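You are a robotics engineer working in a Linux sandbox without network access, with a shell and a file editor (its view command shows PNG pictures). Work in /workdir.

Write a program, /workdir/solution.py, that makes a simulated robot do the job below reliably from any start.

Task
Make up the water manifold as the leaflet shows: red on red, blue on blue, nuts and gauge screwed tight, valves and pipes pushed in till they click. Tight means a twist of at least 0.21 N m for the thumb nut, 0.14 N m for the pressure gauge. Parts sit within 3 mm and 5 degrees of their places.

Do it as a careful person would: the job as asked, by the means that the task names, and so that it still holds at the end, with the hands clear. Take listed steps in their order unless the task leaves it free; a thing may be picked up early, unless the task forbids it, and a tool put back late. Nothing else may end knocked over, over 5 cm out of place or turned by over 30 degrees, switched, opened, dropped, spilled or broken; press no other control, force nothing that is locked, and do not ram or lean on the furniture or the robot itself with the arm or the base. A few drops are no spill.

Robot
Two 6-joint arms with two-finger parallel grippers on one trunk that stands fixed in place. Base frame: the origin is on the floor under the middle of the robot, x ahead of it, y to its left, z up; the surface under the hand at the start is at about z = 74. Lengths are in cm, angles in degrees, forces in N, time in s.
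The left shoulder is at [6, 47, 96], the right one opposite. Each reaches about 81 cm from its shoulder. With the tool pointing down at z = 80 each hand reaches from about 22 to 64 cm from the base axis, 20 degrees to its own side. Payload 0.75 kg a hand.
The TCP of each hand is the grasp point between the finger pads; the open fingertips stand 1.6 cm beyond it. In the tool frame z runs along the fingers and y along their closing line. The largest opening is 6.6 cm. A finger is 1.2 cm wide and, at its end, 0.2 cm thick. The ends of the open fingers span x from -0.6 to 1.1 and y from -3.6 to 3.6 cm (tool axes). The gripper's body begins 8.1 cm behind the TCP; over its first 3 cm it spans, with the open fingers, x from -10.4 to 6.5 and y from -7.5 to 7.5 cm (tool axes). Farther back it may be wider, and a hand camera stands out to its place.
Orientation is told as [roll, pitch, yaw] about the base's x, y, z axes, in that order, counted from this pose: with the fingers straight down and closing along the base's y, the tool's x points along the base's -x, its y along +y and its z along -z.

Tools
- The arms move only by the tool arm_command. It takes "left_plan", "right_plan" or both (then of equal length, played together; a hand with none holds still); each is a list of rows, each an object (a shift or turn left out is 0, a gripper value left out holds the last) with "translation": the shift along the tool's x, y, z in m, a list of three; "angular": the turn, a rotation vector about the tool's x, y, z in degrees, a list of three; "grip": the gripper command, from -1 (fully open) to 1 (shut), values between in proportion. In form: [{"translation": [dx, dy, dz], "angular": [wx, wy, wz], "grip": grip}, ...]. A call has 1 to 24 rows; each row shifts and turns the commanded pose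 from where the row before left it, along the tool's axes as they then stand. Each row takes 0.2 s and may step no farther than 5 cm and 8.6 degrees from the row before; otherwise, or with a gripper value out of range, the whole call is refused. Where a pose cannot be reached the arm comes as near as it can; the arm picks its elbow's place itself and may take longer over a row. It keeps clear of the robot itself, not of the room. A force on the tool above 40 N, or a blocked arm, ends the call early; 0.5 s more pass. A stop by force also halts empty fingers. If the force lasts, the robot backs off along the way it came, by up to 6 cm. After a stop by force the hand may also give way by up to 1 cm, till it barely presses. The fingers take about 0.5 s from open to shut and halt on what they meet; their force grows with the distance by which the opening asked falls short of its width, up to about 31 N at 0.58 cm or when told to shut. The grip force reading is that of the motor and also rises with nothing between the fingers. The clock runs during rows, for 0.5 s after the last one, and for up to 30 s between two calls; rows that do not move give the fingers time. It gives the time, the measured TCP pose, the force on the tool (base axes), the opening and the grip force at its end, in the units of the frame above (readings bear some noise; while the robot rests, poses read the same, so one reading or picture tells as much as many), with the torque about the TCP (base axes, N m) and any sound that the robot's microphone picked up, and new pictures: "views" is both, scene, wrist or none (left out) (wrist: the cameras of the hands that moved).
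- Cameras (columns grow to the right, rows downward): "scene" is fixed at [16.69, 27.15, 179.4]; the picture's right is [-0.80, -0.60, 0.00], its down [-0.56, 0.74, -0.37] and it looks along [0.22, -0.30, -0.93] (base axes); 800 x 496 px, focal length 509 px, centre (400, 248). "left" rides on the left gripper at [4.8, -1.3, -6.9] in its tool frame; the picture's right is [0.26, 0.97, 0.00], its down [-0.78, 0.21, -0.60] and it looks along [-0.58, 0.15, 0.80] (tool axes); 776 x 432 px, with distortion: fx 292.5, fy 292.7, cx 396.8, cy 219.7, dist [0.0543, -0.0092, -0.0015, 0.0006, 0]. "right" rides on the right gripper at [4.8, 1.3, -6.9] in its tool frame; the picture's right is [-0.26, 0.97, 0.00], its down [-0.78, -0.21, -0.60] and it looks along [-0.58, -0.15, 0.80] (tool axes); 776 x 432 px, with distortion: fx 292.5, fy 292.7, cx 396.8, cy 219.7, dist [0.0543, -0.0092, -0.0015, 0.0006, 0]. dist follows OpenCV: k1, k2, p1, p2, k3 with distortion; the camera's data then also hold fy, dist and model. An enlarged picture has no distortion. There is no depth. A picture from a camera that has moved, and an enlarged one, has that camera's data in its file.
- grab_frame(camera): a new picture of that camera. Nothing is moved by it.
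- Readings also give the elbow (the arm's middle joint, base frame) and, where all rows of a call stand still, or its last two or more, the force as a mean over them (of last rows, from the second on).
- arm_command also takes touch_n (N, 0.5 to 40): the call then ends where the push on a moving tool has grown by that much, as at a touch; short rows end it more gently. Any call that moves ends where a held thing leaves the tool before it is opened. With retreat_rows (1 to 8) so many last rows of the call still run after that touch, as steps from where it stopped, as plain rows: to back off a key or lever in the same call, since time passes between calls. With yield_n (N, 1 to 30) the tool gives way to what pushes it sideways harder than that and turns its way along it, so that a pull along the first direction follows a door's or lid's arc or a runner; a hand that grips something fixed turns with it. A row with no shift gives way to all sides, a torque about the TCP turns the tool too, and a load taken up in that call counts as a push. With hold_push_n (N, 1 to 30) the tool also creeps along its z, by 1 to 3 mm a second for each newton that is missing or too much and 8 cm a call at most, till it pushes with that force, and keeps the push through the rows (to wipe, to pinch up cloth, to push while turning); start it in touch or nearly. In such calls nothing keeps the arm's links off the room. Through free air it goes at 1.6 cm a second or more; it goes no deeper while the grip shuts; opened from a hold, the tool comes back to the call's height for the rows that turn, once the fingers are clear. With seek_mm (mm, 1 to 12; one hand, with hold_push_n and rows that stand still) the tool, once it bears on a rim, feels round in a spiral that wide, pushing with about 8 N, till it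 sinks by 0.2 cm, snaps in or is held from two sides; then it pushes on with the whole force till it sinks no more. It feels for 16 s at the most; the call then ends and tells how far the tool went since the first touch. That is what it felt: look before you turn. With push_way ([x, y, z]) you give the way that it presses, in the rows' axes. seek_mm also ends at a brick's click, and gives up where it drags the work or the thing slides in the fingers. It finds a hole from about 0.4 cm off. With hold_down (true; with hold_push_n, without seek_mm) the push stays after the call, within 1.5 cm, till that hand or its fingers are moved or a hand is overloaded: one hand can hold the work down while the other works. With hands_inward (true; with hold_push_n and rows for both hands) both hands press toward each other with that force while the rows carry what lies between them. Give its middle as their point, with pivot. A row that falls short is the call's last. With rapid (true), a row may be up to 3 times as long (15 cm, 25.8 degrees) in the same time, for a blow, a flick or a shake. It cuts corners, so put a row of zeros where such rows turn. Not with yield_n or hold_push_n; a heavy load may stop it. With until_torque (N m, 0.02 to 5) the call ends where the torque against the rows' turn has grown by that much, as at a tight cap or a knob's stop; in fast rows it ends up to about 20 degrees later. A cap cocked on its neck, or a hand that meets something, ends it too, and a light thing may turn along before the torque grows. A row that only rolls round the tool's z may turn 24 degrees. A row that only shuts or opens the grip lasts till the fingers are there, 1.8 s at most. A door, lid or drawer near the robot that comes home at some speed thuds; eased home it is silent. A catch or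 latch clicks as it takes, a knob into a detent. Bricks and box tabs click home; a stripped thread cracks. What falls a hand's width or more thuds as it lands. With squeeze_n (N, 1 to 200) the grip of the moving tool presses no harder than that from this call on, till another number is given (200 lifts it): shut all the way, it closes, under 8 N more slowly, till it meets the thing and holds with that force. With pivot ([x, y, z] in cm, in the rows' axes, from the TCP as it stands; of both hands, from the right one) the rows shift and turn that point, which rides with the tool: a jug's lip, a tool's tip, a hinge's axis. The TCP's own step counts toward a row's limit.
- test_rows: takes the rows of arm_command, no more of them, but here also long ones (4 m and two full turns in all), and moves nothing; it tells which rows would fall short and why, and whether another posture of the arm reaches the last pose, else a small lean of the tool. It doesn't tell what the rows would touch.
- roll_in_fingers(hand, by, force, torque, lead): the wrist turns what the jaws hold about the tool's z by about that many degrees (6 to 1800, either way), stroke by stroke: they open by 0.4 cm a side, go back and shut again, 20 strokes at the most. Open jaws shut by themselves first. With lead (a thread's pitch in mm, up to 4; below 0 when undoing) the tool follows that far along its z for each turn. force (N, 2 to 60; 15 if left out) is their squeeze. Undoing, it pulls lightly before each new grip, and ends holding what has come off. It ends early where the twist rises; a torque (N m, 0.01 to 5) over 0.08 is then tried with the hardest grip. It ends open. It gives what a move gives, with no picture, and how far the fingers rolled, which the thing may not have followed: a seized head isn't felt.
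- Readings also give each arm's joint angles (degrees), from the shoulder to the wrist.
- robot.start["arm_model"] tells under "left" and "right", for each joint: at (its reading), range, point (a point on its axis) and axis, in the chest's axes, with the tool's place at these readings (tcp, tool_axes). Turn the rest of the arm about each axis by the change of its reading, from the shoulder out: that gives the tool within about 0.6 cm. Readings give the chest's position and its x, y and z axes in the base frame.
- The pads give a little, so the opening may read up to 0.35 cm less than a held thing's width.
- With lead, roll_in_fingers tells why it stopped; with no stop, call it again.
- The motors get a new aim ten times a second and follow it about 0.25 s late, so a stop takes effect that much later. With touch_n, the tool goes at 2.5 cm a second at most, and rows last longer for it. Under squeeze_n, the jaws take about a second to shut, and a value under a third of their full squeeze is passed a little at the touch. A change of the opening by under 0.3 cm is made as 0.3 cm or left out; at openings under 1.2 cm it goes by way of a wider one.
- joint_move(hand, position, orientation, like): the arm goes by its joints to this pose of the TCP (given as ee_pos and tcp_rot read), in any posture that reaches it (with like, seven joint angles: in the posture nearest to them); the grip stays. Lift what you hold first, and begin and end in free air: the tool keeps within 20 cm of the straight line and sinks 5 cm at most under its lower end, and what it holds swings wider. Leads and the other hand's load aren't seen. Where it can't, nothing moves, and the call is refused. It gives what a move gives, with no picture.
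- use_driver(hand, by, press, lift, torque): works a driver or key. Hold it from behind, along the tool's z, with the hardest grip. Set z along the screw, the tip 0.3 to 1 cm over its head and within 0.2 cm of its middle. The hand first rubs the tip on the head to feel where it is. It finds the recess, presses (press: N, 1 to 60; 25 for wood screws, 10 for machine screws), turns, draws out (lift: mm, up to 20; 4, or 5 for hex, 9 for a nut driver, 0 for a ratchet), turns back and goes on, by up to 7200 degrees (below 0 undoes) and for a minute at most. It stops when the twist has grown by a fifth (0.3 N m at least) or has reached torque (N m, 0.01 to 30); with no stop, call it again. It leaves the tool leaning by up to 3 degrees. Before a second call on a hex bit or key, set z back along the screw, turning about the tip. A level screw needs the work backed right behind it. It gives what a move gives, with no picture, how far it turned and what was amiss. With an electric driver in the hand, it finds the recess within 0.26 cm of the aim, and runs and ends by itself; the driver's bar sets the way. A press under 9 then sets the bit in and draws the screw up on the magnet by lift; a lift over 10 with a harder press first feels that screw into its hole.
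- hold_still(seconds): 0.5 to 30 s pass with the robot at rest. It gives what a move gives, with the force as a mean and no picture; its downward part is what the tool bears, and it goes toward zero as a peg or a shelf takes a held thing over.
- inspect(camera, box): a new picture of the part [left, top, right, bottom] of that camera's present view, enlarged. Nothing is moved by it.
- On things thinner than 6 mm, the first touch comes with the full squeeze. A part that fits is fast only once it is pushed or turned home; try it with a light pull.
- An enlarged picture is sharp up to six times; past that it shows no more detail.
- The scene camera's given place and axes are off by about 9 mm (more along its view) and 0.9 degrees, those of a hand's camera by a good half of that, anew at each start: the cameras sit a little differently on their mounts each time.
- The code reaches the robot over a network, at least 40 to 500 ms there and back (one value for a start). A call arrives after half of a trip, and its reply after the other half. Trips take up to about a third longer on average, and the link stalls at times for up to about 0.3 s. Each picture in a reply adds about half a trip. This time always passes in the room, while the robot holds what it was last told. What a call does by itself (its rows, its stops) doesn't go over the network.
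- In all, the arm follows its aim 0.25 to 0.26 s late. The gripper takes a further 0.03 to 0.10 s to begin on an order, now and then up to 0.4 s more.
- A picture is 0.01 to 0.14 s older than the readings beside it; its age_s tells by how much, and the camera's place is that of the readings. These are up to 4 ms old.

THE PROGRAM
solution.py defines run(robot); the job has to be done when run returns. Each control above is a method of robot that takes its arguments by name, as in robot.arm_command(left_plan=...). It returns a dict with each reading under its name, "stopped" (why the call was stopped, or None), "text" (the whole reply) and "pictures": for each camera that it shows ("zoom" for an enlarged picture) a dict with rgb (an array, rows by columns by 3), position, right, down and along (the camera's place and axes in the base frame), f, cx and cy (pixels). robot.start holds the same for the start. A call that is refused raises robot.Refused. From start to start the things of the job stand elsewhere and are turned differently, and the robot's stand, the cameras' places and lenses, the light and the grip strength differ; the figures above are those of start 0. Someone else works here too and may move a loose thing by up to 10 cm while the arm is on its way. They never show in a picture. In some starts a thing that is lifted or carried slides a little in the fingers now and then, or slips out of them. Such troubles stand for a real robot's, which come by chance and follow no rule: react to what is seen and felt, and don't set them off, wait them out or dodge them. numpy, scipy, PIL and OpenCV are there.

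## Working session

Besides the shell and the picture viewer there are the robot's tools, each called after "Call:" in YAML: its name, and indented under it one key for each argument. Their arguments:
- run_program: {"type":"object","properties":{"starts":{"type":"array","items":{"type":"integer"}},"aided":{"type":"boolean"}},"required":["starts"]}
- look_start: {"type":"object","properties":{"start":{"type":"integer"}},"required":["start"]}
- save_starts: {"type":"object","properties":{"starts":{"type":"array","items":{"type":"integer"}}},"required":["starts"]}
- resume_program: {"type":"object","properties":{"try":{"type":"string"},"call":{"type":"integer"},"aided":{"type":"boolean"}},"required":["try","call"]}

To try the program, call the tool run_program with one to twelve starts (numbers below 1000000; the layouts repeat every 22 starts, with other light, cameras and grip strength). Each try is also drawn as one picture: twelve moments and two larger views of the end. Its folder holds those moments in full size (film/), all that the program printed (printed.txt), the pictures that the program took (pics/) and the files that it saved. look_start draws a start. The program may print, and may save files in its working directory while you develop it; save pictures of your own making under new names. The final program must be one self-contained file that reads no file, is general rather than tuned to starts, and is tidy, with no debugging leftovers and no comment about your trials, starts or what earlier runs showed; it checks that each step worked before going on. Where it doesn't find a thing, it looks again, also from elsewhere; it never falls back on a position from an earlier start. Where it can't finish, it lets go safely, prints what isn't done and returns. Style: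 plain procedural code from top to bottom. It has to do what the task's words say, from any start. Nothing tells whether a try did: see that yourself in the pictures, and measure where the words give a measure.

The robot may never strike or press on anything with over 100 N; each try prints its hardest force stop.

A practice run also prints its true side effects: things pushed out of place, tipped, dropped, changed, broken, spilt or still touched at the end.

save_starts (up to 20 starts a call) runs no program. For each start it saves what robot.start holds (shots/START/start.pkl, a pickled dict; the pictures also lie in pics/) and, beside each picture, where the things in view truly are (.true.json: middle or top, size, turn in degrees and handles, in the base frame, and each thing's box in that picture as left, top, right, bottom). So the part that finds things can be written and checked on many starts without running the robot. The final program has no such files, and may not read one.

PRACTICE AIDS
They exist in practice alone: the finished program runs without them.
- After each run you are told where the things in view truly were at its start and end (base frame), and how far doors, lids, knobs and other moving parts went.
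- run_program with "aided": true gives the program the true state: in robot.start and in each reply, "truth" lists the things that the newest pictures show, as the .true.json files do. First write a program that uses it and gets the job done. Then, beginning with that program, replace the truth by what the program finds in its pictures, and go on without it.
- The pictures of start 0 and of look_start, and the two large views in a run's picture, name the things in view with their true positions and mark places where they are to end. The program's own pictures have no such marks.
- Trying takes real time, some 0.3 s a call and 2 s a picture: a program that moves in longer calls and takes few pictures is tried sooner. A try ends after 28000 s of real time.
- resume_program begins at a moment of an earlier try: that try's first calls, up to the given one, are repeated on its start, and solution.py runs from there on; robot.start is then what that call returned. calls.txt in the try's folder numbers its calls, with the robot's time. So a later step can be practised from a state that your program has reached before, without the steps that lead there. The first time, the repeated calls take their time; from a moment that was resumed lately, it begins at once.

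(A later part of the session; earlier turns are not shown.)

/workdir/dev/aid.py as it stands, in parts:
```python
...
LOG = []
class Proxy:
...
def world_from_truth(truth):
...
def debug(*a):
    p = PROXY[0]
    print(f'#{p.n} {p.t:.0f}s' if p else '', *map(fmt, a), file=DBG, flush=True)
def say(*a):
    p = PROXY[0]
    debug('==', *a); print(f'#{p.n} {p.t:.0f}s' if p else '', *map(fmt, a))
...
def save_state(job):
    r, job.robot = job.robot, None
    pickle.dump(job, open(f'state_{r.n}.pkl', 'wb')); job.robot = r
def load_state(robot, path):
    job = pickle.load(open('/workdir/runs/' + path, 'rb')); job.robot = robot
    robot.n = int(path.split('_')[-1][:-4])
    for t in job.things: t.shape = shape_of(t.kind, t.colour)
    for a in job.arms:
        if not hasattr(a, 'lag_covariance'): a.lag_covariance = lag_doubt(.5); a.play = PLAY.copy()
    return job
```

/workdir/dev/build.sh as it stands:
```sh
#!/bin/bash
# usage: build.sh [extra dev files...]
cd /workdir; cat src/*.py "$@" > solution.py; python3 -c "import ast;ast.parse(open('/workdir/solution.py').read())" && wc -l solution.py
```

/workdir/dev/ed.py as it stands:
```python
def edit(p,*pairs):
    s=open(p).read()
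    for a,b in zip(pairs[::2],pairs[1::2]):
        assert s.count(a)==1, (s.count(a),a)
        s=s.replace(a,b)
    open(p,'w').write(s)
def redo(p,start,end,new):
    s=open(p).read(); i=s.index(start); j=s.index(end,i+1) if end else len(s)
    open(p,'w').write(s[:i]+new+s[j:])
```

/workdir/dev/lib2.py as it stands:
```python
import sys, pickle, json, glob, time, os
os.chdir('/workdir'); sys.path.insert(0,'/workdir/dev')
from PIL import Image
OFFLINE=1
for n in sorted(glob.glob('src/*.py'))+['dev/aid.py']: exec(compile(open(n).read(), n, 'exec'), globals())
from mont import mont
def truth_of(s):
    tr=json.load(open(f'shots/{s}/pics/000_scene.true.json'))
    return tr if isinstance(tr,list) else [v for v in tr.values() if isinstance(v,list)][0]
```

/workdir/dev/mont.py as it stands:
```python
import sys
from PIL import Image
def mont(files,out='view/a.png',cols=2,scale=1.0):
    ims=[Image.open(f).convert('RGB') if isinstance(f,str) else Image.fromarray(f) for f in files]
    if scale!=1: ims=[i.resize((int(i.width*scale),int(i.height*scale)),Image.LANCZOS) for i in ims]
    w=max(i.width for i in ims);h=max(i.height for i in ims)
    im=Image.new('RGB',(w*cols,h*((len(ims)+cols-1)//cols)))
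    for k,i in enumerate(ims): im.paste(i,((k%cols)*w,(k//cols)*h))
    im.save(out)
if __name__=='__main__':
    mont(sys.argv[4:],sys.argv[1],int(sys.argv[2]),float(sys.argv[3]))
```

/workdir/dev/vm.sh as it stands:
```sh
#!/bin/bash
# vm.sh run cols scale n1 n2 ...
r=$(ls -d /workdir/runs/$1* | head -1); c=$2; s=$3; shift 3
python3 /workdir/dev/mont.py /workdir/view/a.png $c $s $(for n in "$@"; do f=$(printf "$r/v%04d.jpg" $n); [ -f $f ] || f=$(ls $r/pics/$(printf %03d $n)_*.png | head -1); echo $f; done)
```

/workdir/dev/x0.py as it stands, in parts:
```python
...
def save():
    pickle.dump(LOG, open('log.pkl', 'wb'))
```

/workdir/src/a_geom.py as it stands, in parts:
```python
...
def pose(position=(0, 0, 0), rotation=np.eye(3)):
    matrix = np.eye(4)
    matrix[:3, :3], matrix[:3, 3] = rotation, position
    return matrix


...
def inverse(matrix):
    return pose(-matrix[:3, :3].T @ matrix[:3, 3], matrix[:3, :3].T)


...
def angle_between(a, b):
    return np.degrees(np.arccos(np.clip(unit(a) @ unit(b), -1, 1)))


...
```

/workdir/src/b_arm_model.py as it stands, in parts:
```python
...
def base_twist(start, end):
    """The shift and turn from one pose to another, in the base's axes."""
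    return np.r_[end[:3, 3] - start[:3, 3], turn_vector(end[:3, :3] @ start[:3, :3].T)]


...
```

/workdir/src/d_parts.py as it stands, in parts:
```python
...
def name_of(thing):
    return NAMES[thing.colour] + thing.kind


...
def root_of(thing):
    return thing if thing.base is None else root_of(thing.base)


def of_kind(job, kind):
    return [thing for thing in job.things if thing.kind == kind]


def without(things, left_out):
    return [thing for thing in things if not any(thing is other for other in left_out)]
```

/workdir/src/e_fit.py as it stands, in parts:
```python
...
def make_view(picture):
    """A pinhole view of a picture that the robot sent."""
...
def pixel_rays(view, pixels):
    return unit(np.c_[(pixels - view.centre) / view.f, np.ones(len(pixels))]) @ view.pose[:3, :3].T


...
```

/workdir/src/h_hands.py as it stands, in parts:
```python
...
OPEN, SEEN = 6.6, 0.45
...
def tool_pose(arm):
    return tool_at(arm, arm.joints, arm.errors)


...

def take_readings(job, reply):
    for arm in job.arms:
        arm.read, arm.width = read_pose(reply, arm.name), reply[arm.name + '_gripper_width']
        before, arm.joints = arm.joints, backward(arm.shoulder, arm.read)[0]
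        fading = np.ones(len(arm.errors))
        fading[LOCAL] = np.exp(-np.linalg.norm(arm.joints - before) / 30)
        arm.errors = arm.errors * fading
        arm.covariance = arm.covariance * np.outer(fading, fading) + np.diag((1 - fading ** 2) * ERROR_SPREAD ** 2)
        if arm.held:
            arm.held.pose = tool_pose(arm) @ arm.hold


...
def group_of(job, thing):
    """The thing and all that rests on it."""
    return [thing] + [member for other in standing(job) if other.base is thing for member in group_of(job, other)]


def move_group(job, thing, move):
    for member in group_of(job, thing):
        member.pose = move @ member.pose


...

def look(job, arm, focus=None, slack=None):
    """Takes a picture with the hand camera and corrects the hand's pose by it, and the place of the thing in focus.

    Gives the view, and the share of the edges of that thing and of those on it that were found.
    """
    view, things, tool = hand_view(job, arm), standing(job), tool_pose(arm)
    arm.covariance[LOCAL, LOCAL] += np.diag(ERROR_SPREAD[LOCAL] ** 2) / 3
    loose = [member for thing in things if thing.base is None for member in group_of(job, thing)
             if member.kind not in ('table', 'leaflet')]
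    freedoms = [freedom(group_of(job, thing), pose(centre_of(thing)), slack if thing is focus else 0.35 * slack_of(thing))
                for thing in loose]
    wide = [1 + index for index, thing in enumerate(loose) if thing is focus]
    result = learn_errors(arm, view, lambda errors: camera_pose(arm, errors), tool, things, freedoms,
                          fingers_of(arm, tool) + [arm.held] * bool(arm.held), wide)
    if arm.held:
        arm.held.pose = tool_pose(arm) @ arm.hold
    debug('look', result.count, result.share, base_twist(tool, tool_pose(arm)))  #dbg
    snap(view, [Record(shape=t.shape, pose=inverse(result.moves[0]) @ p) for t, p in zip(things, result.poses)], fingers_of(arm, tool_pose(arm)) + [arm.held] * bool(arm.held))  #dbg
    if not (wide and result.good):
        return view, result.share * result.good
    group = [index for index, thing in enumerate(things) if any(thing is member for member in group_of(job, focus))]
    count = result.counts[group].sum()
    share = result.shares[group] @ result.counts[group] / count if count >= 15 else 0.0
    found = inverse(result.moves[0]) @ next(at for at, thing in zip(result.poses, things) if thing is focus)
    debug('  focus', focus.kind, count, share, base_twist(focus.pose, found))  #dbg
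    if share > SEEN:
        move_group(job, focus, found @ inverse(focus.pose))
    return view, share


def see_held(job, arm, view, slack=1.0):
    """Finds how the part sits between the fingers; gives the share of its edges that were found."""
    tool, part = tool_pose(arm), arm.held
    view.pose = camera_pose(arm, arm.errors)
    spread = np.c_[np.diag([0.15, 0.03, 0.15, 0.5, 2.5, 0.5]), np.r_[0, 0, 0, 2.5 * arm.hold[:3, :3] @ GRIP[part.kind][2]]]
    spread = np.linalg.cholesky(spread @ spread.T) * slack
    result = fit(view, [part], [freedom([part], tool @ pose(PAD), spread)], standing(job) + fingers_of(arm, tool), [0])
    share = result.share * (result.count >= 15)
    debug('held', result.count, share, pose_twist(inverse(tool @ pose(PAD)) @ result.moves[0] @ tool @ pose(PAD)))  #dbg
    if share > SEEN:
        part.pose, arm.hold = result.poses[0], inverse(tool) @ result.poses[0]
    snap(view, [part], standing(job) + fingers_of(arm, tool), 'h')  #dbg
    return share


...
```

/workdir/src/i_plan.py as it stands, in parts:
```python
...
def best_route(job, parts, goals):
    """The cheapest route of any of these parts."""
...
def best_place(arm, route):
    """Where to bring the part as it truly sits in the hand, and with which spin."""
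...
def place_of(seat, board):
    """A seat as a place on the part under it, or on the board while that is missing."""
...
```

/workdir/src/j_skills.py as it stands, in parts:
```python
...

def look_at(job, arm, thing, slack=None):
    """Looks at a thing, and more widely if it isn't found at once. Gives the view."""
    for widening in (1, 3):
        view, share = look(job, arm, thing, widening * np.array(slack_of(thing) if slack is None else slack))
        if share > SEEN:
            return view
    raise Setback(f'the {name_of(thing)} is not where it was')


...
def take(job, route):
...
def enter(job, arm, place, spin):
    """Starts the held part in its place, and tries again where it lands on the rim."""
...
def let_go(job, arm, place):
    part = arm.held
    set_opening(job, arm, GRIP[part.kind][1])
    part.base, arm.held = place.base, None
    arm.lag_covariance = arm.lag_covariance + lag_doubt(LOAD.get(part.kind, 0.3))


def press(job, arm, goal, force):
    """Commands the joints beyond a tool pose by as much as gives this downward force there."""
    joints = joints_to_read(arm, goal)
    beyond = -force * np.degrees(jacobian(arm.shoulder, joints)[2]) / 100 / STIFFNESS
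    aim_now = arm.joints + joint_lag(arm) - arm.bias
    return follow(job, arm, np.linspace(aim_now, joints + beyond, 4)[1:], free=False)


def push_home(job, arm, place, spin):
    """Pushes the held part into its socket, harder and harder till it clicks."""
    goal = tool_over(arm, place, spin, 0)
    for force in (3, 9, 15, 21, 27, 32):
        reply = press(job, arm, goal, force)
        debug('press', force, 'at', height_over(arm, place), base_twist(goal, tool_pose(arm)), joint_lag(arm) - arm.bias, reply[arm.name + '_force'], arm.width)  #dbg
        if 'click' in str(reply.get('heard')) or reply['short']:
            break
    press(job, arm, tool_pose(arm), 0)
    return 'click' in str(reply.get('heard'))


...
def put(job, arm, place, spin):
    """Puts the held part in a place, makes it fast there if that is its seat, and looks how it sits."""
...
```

View /workdir/view/a.png

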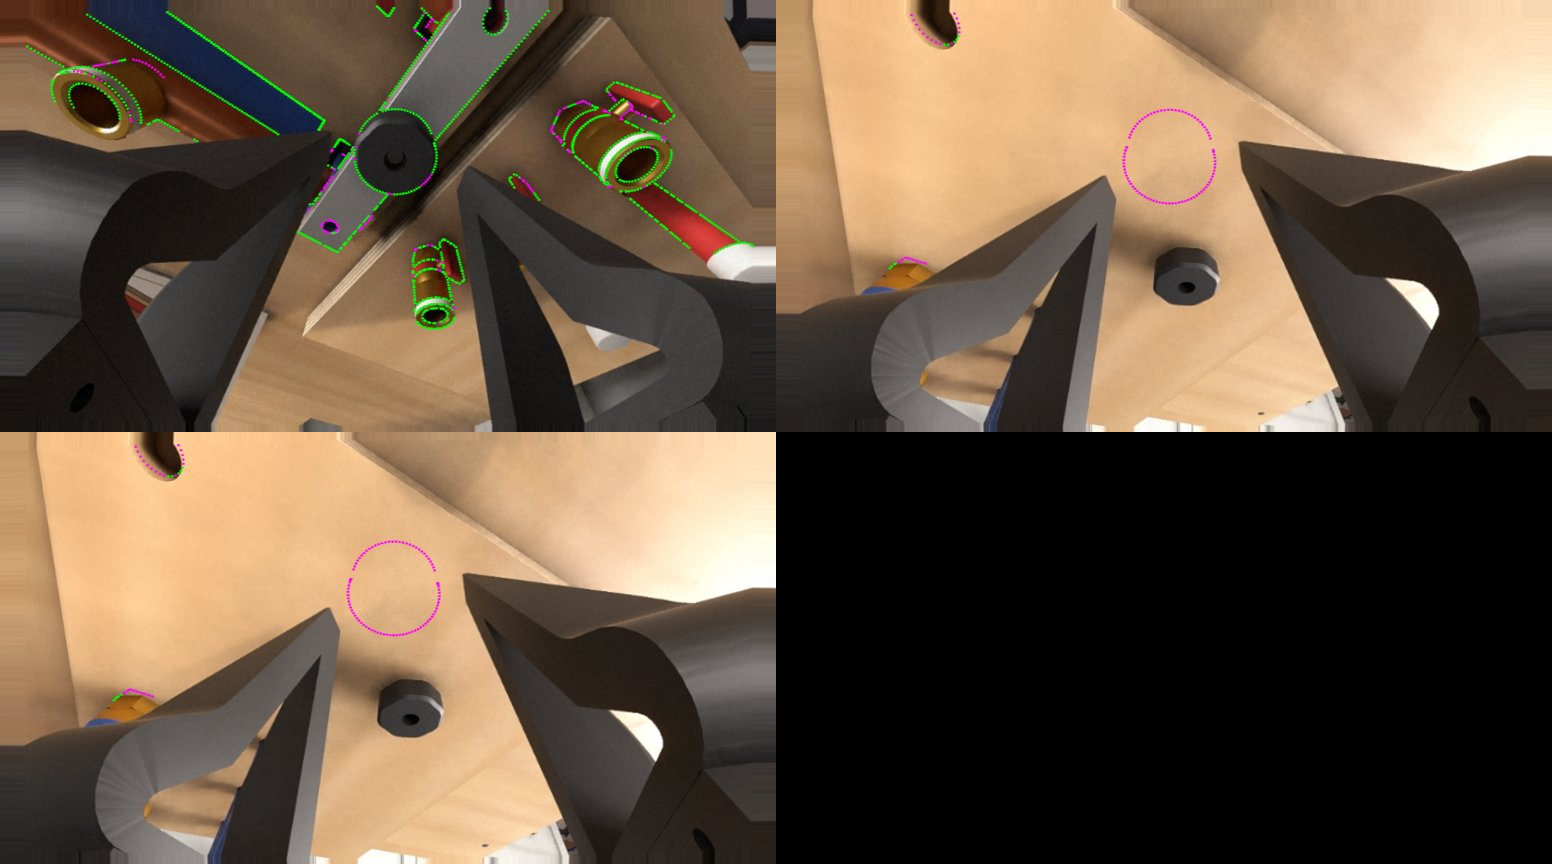

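View /workdir/start0/pics/000_scene.png

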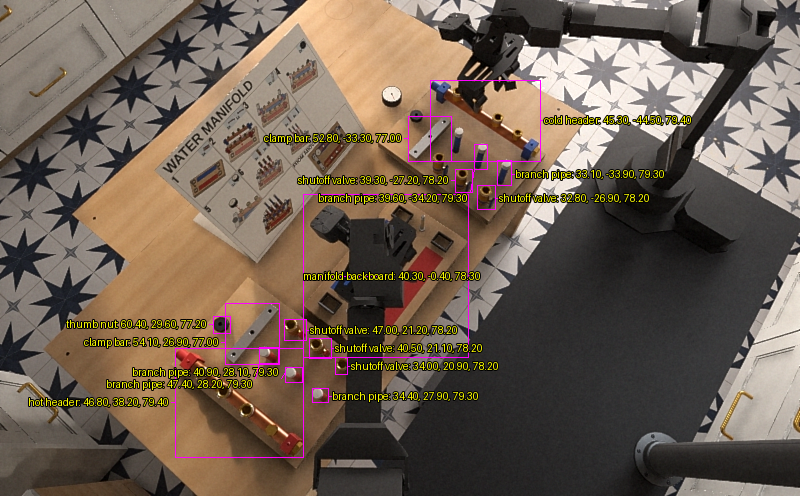

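```bash
cd /workdir && cat > /tmp/q.py <<'E'
exec(open('/workdir/dev/lib2.py').read())
st=pickle.load(open('shots/0/start.pkl','rb'))
v=make_view(st['pictures']['scene'])
for px in ((416,116),(221,325),(391,95)):
    r=pixel_rays(v,np.array([px],float))[0]; e=v.pose[:3,3]; print(e+r*(78.1-e[2])/r[2])
w=world_from_truth(truth_of(0))
for t in w:
    if t.kind=='nut': print(t.pose[:3,3])
E
python3 /tmp/q.py; ls runs/016_start0/film runs/011_start0/film; cat runs/016_start0/printed.txt | tail -5
```

```text
[ 58.08 -34.62  78.1 ]
[59.68 29.96 78.1 ]
[ 66.57 -35.92  78.1 ]
[60.31 29.43 76.4 ]
[ 59.1  -36.21  76.4 ]
runs/011_start0/film:
00_0s.png
01_20s.png
02_43s.png
03_64s.png
04_92s.png
05_111s.png
06_143s.png
07_175s.png
08_224s.png
09_264s.png
10_332s.png
11_378s.png

runs/016_start0/film:
00_325s.png
01_343s.png
02_343s.png
03_362s.png
04_384s.png
05_406s.png
06_406s.png
07_432s.png
08_456s.png
09_481s.png
10_481s.png
11_502s.png
    look_at(job, arm, part)
    ~~~~~~~^^^^^^^^^^^^^^^^
  File "solution.py", line 1264, in look_at
    raise Setback(f'the {name_of(thing)} is not where it was')
<run_path>.Setback: the nut is not where it was
```

View /workdir/runs/016_start0/film.png

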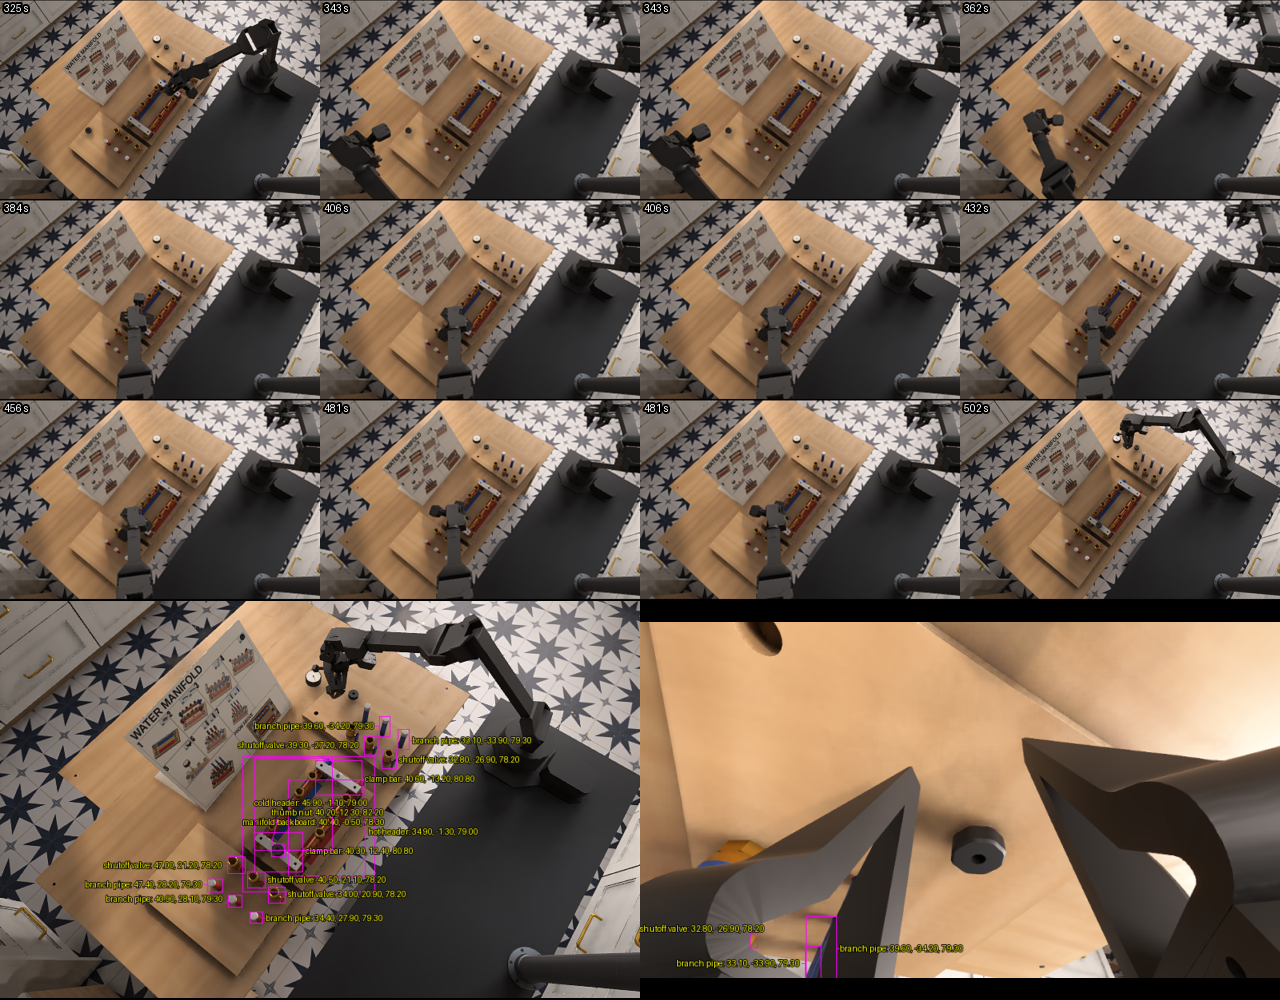

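```bash
cd /workdir && python3 - <<'E'
from PIL import Image, ImageDraw
import glob
fs=sorted(glob.glob('runs/011_start0/film/*.png'))[::2]+sorted(glob.glob('runs/016_start0/film/*.png'))[1::2]
W=Image.new('RGB',(6*260,2*240))
for i,f in enumerate(fs):
    im=Image.open(f).convert('RGB'); s=im.width/800
    c=im.crop((int(360*s),int(60*s),int(490*s),int(180*s))).resize((260,240),Image.BICUBIC); ImageDraw.Draw(c).text((3,3),f[5:8]+f[-11:],fill=(0,255,0)); W.paste(c,(i%6*260,i//6*240))
W.save('view/a.png')
E
```

```text
(no output)
```

View /workdir/view/a.png

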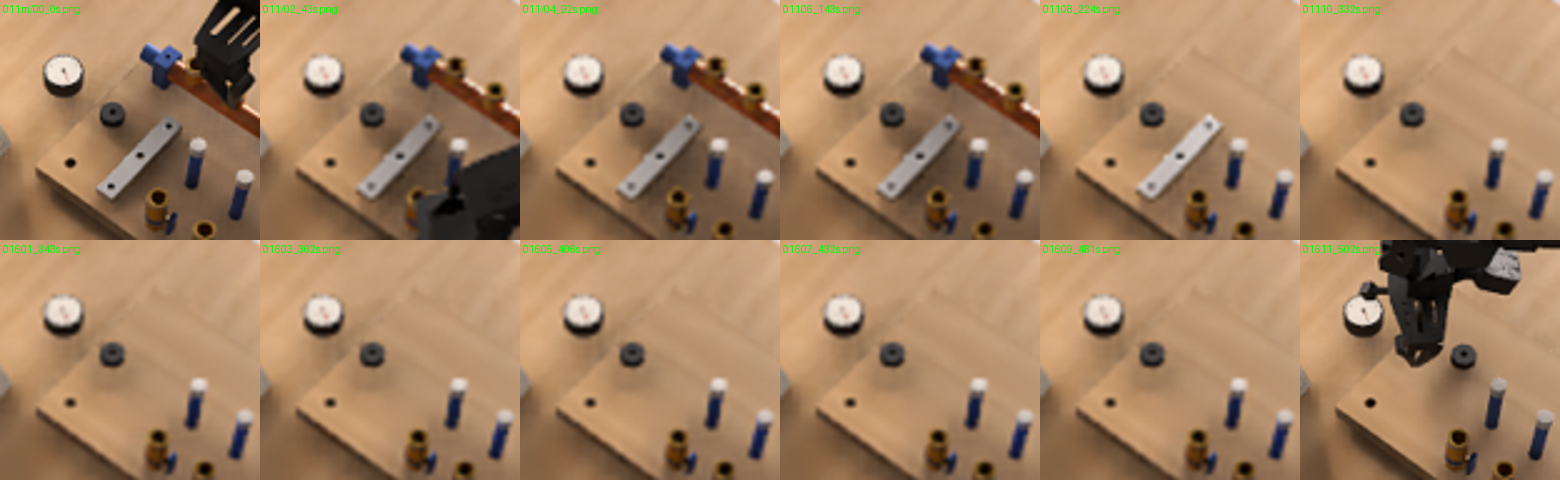

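```bash
cd /workdir && cat > dev/e13.py <<'E'
RESUME = '016_start0/state_234.pkl'
def run(robot):
    robot = Proxy(robot); job = load_state(robot, RESUME); board = of_kind(job, 'board')[0]
    try:
        for seat in job.seats[7:]:
            while seat.part is None:
                route = best_route(job, [p for p in job.things if p.kind == seat.kind and p.colour == seat.colour and not p.seat], [place_of(seat, board)])
                say('take', name_of(route.part), route.arm.name, route.cost, 'lean', angle_between(route.hold[:3, 2], -Z))
                take(job, route)
                put(job, route.arm, *best_place(route.arm, route))
                save_state(job)
    finally:
        pickle.dump(LOG, open('z.pkl', 'wb'))
E
dev/build.sh dev/aid.py dev/e13.py
```

```text
1573 solution.py
```

Call:
resume_program:
  try: "016_start0"
  call: 234
  aided: true

```text
start 0: the program crashed; ended at 606 s after 75 calls; force stops 1, the hardest at 40 N; side effects: mf red valve2 is still touched; picture: runs/017_start0/film.png
truly, at the start (base frame, cm): manifold backboard middle [40.3, -0.4, 78.3], turned -89.0 degrees; hot header middle [46.8, 38.2, 79.4], turned 1.0 degrees; clamp bar middle [54.1, 26.9, 77.0], turned 1.0 degrees; cold header middle [45.3, -44.5, 79.4], turned -3.0 degrees; clamp bar middle [52.8, -33.3, 77.0], turned -3.0 degrees; shutoff valve middle [34.0, 20.9, 78.2], turned -89.0 degrees; branch pipe middle [34.4, 27.9, 79.3], turned -89.0 degrees; shutoff valve middle [40.5, 21.1, 78.2], turned -89.0 degrees; branch pipe middle [40.9, 28.1, 79.3], turned -89.0 degrees; shutoff valve middle [47.0, 21.2, 78.2], turned -89.0 degrees; branch pipe middle [47.4, 28.2, 79.3], turned -89.0 degrees; thumb nut middle [60.4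, 29.6, 77.2], turned -89.0 degrees; shutoff valve middle [32.8, -26.9, 78.2], turned -93.0 degrees; branch pipe middle [33.1, -33.9, 79.3], turned -93.0 degrees; shutoff valve middle [39.3, -27.2, 78.2], turned -93.0 degrees; branch pipe middle [39.6, -34.2, 79.3], turned -93.0 degrees
truly, at the end (base frame, cm): manifold backboard middle [40.4, -0.5, 78.3], turned -89.0 degrees; hot header middle [34.9, -1.2, 79.0], turned -89.0 degrees; clamp bar middle [40.3, 12.4, 80.8], turned -89.0 degrees; cold header middle [45.9, -1.1, 79.0], turned -89.0 degrees; clamp bar middle [40.6, -13.2, 80.8], turned 91.0 degrees; shutoff valve middle [34.2, 2.4, 83.8], turned -95.0 degrees; branch pipe middle [34.4, 27.9, 79.3], turned -89.0 degrees; shutoff valve middle [34.2, -3.4, 83.8], turned -92.0 degrees; branch pipe middle [40.9, 28.1, 79.3], turned -89.0 degrees; shutoff valve middle [34.6, -9.1, 87.2], turned -87.0 degrees; branch pipe middle [47.4, 28.2, 79.3], turned -89.0 degrees; thumb nut middle [40.2, 12.3, 82.2], turned -31.0 degrees; shutoff valve middle [32.8, -26.9, 78.2], turned -93.0 degrees; branch pipe middle [33.1, -33.9, 79.3], turned -93.0 degrees; shutoff valve middle [39.3, -27.2, 78.2], turned -93.0 degrees; branch pipe middle [39.6, -34.2, 79.3], turned -93.0 degrees
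#234 0s take red valve left 2.16 lean 10.00
#256 518s arm_command stopped: None heard: snap
#264 530s put red valve False [ 0.01 -0.19  0.13  0.13 -0.42 -3.06]
#264 530s take red valve left 3.05 lean 20.00
#288 570s arm_command stopped: None heard: snap
#291 574s arm_command stopped: stopped in row 4 (left hand): the force on the tool passed its limit at 40 N (the readings are from after the stop); the commanded pose is now the measured one heard: None
#295 579s put red valve False [ 0.02 -0.11  0.    0.83  0.04 -3.72]
#295 579s take red valve left 12.10 lean 40.00
Traceback (most recent call last):
  File "solution.py", line 1570, in run
    put(job, route.arm, *best_place(route.arm, route))
    ~~~^^^^^^^^^^^^^^^^^^^^^^^^^^^^^^^^^^^^^^^^^^^^^^^
  File "solution.py", line 1476, in put
    enter(job, arm, place, spin)
    ~~~~~^^^^^^^^^^^^^^^^^^^^^^^
  File "solution.py", line 1383, in enter
    aim(job, arm, place, spin, place.depth + 1.5, 0.2)
    ~~~^^^^^^^^^^^^^^^^^^^^^^^^^^^^^^^^^^^^^^^^^^^^^^^
  File "solution.py", line 1340, in aim
    check_load(job, arm, look_at(job, arm, place.base))
                         ~~~~~~~^^^^^^^^^^^^^^^^^^^^^^
  File "solution.py", line 1264, in look_at
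    raise Setback(f'the {name_of(thing)} is not where it was')
<run_path>.Setback: the red header is not where it was
```

```bash
cd /workdir && cat runs/017_start0/debug.txt | cut -c1-210; dev/vm.sh 017 3 0.66 $(ls runs/017_start0/v*.jpg | sed 's/.*v0*//;s/.jpg//' | awk 'NR>=4 && NR<=9 || NR>=18' | head -12)
```

```text
#234 0s == take red valve left 2.16 lean 10.00
#237 487s look 695 0.86 [-0.02 -0.07 -0.02  0.   -0.07 -0.12]
#237 487s   focus valve 183 0.82 [-0.09 -0.1   0.1  -0.5   0.31  1.21]
#238 489s   settle 0.24 [ 0.08 -0.12  0.44 -0.67 -0.4   0.31]
#239 490s   settle 0.16 [ 0.01  0.15 -0.04  0.18  0.15  0.38]
#240 491s   settle 0.05 [-0.02  0.04 -0.04  0.2  -0.05  0.09]
#242 494s look 642 0.85 [ 0.01 -0.03  0.01 -0.02  0.01 -0.02]
#242 494s   focus valve 191 0.84 [-0.03 -0.01  0.04  0.18 -0.08  0.3 ]
#243 496s   settle 0.05 [ 0.04  0.01 -0.08 -0.06  0.1   0.19]
#244 497s gripped 2.48 [ 0.06 -0.03 -0.07 -0.16 -0.01 -0.02]
#246 500s look 495 0.85 [-0.01 -0.02  0.01 -0.08 -0.04  0.06]
#246 500s held 275 0.82 [ 0.01 -0.03 -0.02 -0.45  0.23 -0.24]
#248 505s look 877 0.91 [-0.1   0.02  0.04  0.02 -0.05  0.09]
#248 505s   focus header 241 0.86 [0.03 0.   0.   0.   0.   0.24]
#248 505s held 273 0.82 [-0.   -0.01 -0.01  0.06  0.01 -0.06]
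#248 505s aim 0.19
#249 507s look 881 0.90 [-0.03  0.    0.01  0.   -0.02  0.02]
#249 507s   focus header 248 0.83 [-0.02  0.   -0.    0.   -0.   -0.01]
#249 507s held 272 0.83 [ 0.    0.   -0.   -0.06  0.13 -0.2 ]
#249 507s aim 0.48
#250 509s   settle 0.12 [ 0.1   0.03  0.03 -0.15 -0.07  0.  ]
#251 510s   settle 0.11 [ 0.02 -0.03  0.23  0.16 -0.25  0.03]
#252 511s   settle 0.07 [ 0.01  0.03  0.01  0.16 -0.25 -0.04]
#253 512s look 736 0.91 [-0.02 -0.03  0.01  0.05  0.01  0.04]
#253 512s   focus header 234 0.86 [-0.    0.01 -0.    0.    0.    0.  ]
#253 512s held 268 0.82 [ 0.01  0.   -0.01 -0.02  0.19  0.2 ]
#253 512s aim 0.06
#254 515s lower to 1.20 at 1.44 [-0.06 -0.06  0.24 -0.03 -0.08 -0.27] [ 0.18  1.11  0.69 -0.1  -0.35 -0.31]
#255 516s press 3 at 0.69 [ 0.   -0.03  0.69 -0.39 -0.41 -0.06] [ 0.14  2.4   0.7  -0.25 -0.23 -0.08] [0.2, -1.3, 15.5] 2.48
#256 518s == arm_command stopped: None heard: snap
#256 518s press 9 at 0.14 [ 0.07  0.02  0.14 -0.1  -0.21  0.02] [ 0.04  3.22  0.83 -0.58  0.33  0.09] [-6.0, 10.1, 17.4] 2.48
#257 520s press 15 at -0.58 [-0.19  0.02 -0.58  0.27  0.49 -0.07] [ 0.03  3.94  1.37 -0.31  0.73 -0.01] [1.5, -3.3, 21.0] 2.51
#258 521s press 21 at -0.75 [-0.2   0.01 -0.75  0.27  0.6   0.13] [ 0.1   5.15  1.53 -0.41  0.97  0.04] [3.1, -8.7, 29.7] 2.48
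#259 523s press 27 at -1.98 [-0.58  0.05 -1.99  1.26  1.22  0.26] [ 0.42  5.27  2.13 -0.57  1.26  0.72] [2.5, -8.5, 27.8] 2.51
#260 524s press 32 at -2.71 [-0.71  0.01 -2.71  1.64  1.51 -0.13] [ 0.56  5.66  1.97 -0.62  1.77  0.37] [-4.0, 5.3, 26.8] 2.51
#264 530s look 760 0.90 [-0.02 -0.02 -0.    0.05  0.01  0.04]
#264 530s   focus valve 129 0.91 [-0.19 -0.02  0.13 -0.42 -0.13 -3.06]
#264 530s == put red valve False [ 0.01 -0.19  0.13  0.13 -0.42 -3.06]
#264 530s == take red valve left 3.05 lean 20.00
#267 536s look 551 0.75 [-0.01 -0.06 -0.04 -0.02  0.07 -0.03]
#267 536s   focus valve 151 0.79 [-0.08  0.1   0.06  0.45  0.35  0.42]
#268 538s   settle 0.10 [ 0.08  0.04 -0.02 -0.01 -0.38  0.09]
#270 541s look 517 0.79 [-0.02 -0.02  0.03 -0.02  0.11 -0.05]
#270 541s   focus valve 189 0.83 [-0.03  0.04  0.04  0.33  0.03  0.34]
#271 543s   settle 0.10 [-0.09  0.02 -0.05  0.12  0.26  0.05]
#272 544s gripped 2.48 [-0.11 -0.02 -0.04  0.26  0.13 -0.09]
#274 547s look 412 0.71 [-0.01 -0.02 -0.02  0.05 -0.   -0.01]
#274 547s held 347 0.83 [ 0.04 -0.01 -0.09 -0.59 -0.84  0.49]
#276 552s look 830 0.86 [-0.03 -0.04 -0.01  0.19 -0.06  0.1 ]
#276 552s   focus header 245 0.80 [ 0.04 -0.02 -0.   -0.   -0.   -0.06]
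#276 552s held 339 0.79 [-0.    0.    0.01 -0.37  0.54 -0.19]
#276 552s aim 0.49
#277 554s   settle 0.24 [-0.01  0.04 -0.48  0.65  0.24  0.06]
#278 556s   settle 0.07 [ 0.02  0.03 -0.06  0.09 -0.2   0.05]
#279 556s look 820 0.86 [-0.02 -0.05  0.02  0.02 -0.05  0.01]
#279 556s   focus header 222 0.82 [-0.02 -0.03  0.    0.   -0.   -0.07]
#279 556s held 333 0.78 [ 0.    0.   -0.01 -0.07 -0.43 -0.19]
#279 556s aim 0.44
#280 558s   settle 0.10 [-0.01  0.07 -0.08  0.2  -0.15 -0.11]
#281 559s look 623 0.87 [-0.03 -0.01 -0.01  0.05 -0.   -0.01]
#281 559s   focus header 102 0.80 [-0.05  0.   -0.    0.    0.   -0.02]
#281 559s held 330 0.84 [-0.   -0.01  0.02  0.14  0.23  0.25]
#281 559s aim 0.11
#282 561s   settle 0.12 [ 0.08  0.05  0.09  0.12 -0.09  0.18]
#283 563s   settle 0.10 [ 0.08  0.01  0.07 -0.02 -0.1   0.16]
#284 564s   settle 0.11 [ 0.07  0.07 -0.06  0.05 -0.03  0.17]
#285 565s   settle 0.15 [ 0.11  0.    0.2  -0.02 -0.09  0.24]
#286 567s lower to 1.20 at 1.50 [ 0.03 -0.02  0.3  -0.17 -0.12  0.12] [-0.06  1.57  0.56 -0.1  -0.51  0.14]
#287 568s press 3 at 0.61 [ 0.17 -0.11  0.61 -0.38 -0.22  0.06] [-0.08  2.39  1.27 -0.06 -0.5  -0.17] [4.3, -8.1, 15.9] 2.48
#288 570s == arm_command stopped: None heard: snap
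#288 570s press 9 at 0.03 [0.   0.05 0.03 0.24 0.15 0.13] [-0.14  3.54  1.44 -0.32  0.67 -0.01] [1.8, -1.8, 17.6] 2.48
#289 571s press 15 at -0.37 [-0.13  0.19 -0.37  0.73  0.52  0.15] [-0.01  4.81  1.75 -0.28  1.09  0.07] [1.7, -2.3, 24.5] 2.48
#290 573s press 21 at -0.41 [-0.22  0.2  -0.41  0.81  0.74  0.41] [ 0.08  6.29  2.29 -0.35  1.45  0.35] [1.3, -2.7, 32.0] 2.48
#291 574s == arm_command stopped: stopped in row 4 (left hand): the force on the tool passed its limit at 40 N (the readings are from after the stop); the commanded pose is now the measured one heard: None
#291 574s press 27 at -0.46 [-0.27  0.2  -0.46  0.81  0.88  0.47] [0. 0. 0. 0. 0. 0.] [-1.7, 6.4, -0.1] 2.48
#295 579s look 673 0.83 [-0.02 -0.    0.01  0.    0.04 -0.  ]
#295 579s   focus valve 92 0.75 [-0.11 -0.02  0.    0.04 -0.83 -3.72]
#295 579s == put red valve False [ 0.02 -0.11  0.    0.83  0.04 -3.72]
#295 579s == take red valve left 12.10 lean 40.00
#298 586s look 453 0.91 [ 0.11  0.05  0.02 -0.13 -0.23  0.01]
#298 586s   focus valve 226 0.91 [-0.24  0.08  0.05  0.4   1.18  1.74]
#299 588s   settle 0.18 [ 0.06  0.08  0.36 -0.5  -0.33  0.21]
#300 589s   settle 0.04 [ 0.02  0.03  0.04  0.09 -0.16 -0.14]
#302 592s look 545 0.79 [ 0.04  0.01 -0.02 -0.02 -0.05 -0.02]
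#302 592s   focus valve 304 0.76 [-0.07 -0.04 -0.04 -0.3   0.29 -1.6 ]
#303 594s   settle 0.12 [-0.04 -0.09  0.14  0.08 -0.43 -0.11]
#304 595s gripped 2.32 [ 0.   -0.03  0.08  0.12 -0.25 -0.22]
#306 598s look 232 0.95 [ 0.02  0.04  0.03 -0.1  -0.04 -0.08]
#306 598s held 277 0.86 [ 0.02 -0.01  0.02 -4.78 -0.67 -5.98]
#308 604s look 1026 0.86 [ 0.06 -0.    0.01  0.03 -0.06  0.23]
#308 604s   focus header 5 0.00 [ 0.17 -0.13 -0.   -0.    0.    0.  ]
#309 605s look 1029 0.87 [ 0.01 -0.02 -0.    0.01 -0.    0.08]
#309 605s   focus header 9 0.00 [-0.05 -0.   -0.   -0.    0.    0.01]
```

View /workdir/view/a.png

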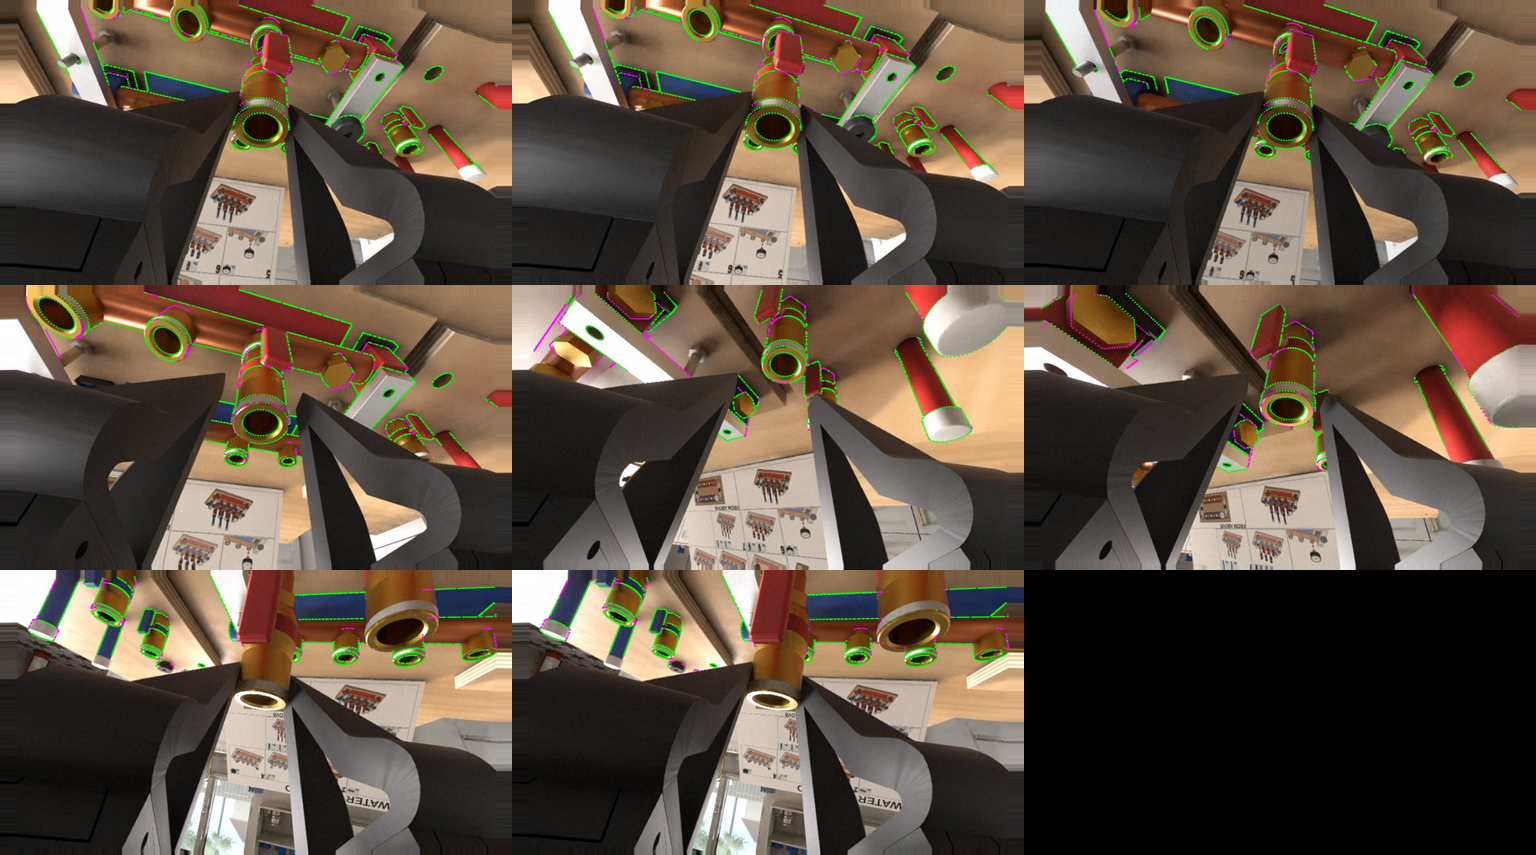

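```bash
cd /workdir && cat > /tmp/p.py <<'E'
exec(open('/workdir/dev/ed.py').read())
edit('src/h_hands.py',
"def look(job, arm, focus=None, slack=None):", "def look(job, arm, focus=None, slack=None, member=None):",
"""    Gives the view, and the share of the edges of that thing and of those on it that were found.
""", """    A member of its group may be corrected with it. Gives the view, and the share of the group's edges that were found.
""")
redo('src/h_hands.py', "    group = [index for index, thing in enumerate(things) if any(thing is member for member in group_of(job, focus))]", "def see_held", '''    shares = []
    for thing in [focus] + [member] * bool(member):
        group = [index_of(things, other) for other in group_of(job, thing)]
        count = result.counts[group].sum()
        shares.append(result.shares[group] @ result.counts[group] / count if count >= 15 else 0.0)
        found = inverse(result.moves[0]) @ result.poses[group[0]]
        debug('  focus', thing.kind, count, shares[-1], base_twist(thing.pose, found))  #dbg
        if min(shares) > SEEN:
            move_group(job, thing, found @ inverse(thing.pose))
    return view, shares[0]


''')
edit('src/d_parts.py', "def without(things, left_out):", '''def index_of(things, thing):
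    return next(index for index, other in enumerate(things) if other is thing)


def without(things, left_out):''')
edit('src/h_hands.py', '''def take_readings(job, reply):
''', '''def take_readings(job, reply):
    job.heard += str(reply.get('heard') or '')
''')
edit('src/j_skills.py', "def look_at(job, arm, thing, slack=None):", "def look_at(job, arm, thing, slack=None, member=None):",
"if slack is None else slack))", "if slack is None else slack), member)",
"look_at(job, arm, place.base))", "look_at(job, arm, root_of(place.base), member=place.base.base and place.base))",
"""        if 'click' in str(reply.get('heard')) or reply['short']:
            break
    press(job, arm, tool_pose(arm), 0)
    return 'click' in str(reply.get('heard'))""", """        if clicked(job) or reply['short']:
            break
    press(job, arm, tool_pose(arm), 0)
    return clicked(job)""",
"def push_home(", '''def clicked(job):
    return 'snap' in job.heard or 'click' in job.heard


def push_home(''',
"""    part = arm.held
    enter(job, arm, place, spin)
""", """    part, job.heard = arm.held, ''
    enter(job, arm, place, spin)
""")
edit('dev/aid.py', "job.robot = robot\n    robot.n", "job.robot = robot; job.heard = ''\n    robot.n")
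E
python3 /tmp/p.py && dev/build.sh dev/aid.py dev/e13.py
```

```text
1584 solution.py
```

Call:
resume_program:
  try: "016_start0"
  call: 234
  aided: true

```text
start 0: the program crashed; ended at 608 s after 75 calls; force stops 0; side effects: mf red valve2 is still touched; picture: runs/018_start0/film.png
truly, at the start (base frame, cm): manifold backboard middle [40.3, -0.4, 78.3], turned -89.0 degrees; hot header middle [46.8, 38.2, 79.4], turned 1.0 degrees; clamp bar middle [54.1, 26.9, 77.0], turned 1.0 degrees; cold header middle [45.3, -44.5, 79.4], turned -3.0 degrees; clamp bar middle [52.8, -33.3, 77.0], turned -3.0 degrees; shutoff valve middle [34.0, 20.9, 78.2], turned -89.0 degrees; branch pipe middle [34.4, 27.9, 79.3], turned -89.0 degrees; shutoff valve middle [40.5, 21.1, 78.2], turned -89.0 degrees; branch pipe middle [40.9, 28.1, 79.3], turned -89.0 degrees; shutoff valve middle [47.0, 21.2, 78.2], turned -89.0 degrees; branch pipe middle [47.4, 28.2, 79.3], turned -89.0 degrees; thumb nut middle [60.4, 29.6, 77.2], turned -89.0 degrees; shutoff valve middle [32.8, -26.9, 78.2], turned -93.0 degrees; branch pipe middle [33.1, -33.9, 79.3], turned -93.0 degrees; shutoff valve middle [39.3, -27.2, 78.2], turned -93.0 degrees; branch pipe middle [39.6, -34.2, 79.3], turned -93.0 degrees
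truly, at the end (base frame, cm): manifold backboard middle [40.4, -0.5, 78.3], turned -89.0 degrees; hot header middle [34.9, -1.3, 79.0], turned -89.0 degrees; clamp bar middle [40.3, 12.4, 80.8], turned -89.0 degrees; cold header middle [45.9, -1.1, 79.0], turned -89.0 degrees; clamp bar middle [40.6, -13.2, 80.8], turned 91.0 degrees; shutoff valve middle [34.3, 2.4, 83.8], turned -97.0 degrees; branch pipe middle [34.4, 27.9, 79.3], turned -89.0 degrees; shutoff valve middle [34.3, -3.5, 83.8], turned -90.0 degrees; branch pipe middle [40.9, 28.1, 79.3], turned -89.0 degrees; shutoff valve middle [35.0, -9.5, 85.8], turned -88.0 degrees; branch pipe middle [47.4, 28.2, 79.3], turned -89.0 degrees; thumb nut middle [40.2, 12.3, 82.2], turned -31.0 degrees; shutoff valve middle [32.8, -26.9, 78.2], turned -93.0 degrees; branch pipe middle [33.1, -33.9, 79.3], turned -93.0 degrees; shutoff valve middle [39.3, -27.2, 78.2], turned -93.0 degrees; branch pipe middle [39.6, -34.2, 79.3], turned -93.0 degrees
#234 0s take red valve left 2.16 lean 10.00
#258 526s arm_command stopped: None heard: snap
#262 531s put red valve True [-0.05 -0.01  0.1   0.01 -0.36 -5.11]
#262 531s take red valve left 3.05 lean 20.00
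#282 566s arm_command stopped: None heard: snap
#286 571s put red valve True [ 0.    0.1   0.1  -0.06 -0.11 -0.68]
#286 571s take red valve left 12.12 lean 40.00
Traceback (most recent call last):
  File "solution.py", line 1581, in run
    put(job, route.arm, *best_place(route.arm, route))
    ~~~^^^^^^^^^^^^^^^^^^^^^^^^^^^^^^^^^^^^^^^^^^^^^^^
  File "solution.py", line 1487, in put
    enter(job, arm, place, spin)
    ~~~~~^^^^^^^^^^^^^^^^^^^^^^^
  File "solution.py", line 1392, in enter
    aim(job, arm, place, spin, place.depth + 0.4, 0.1)
    ~~~^^^^^^^^^^^^^^^^^^^^^^^^^^^^^^^^^^^^^^^^^^^^^^^
  File "solution.py", line 1347, in aim
    check_load(job, arm, look_at(job, arm, root_of(place.base), member=place.base.base and place.base))
                         ~~~~~~~^^^^^^^^^^^^^^^^^^^^^^^^^^^^^^^^^^^^^^^^^^^^^^^^^^^^^^^^^^^^^^^^^^^^^^
  File "solution.py", line 1271, in look_at
    raise Setback(f'the {name_of(thing)} is not where it was')
<run_path>.Setback: the board is not where it was
```

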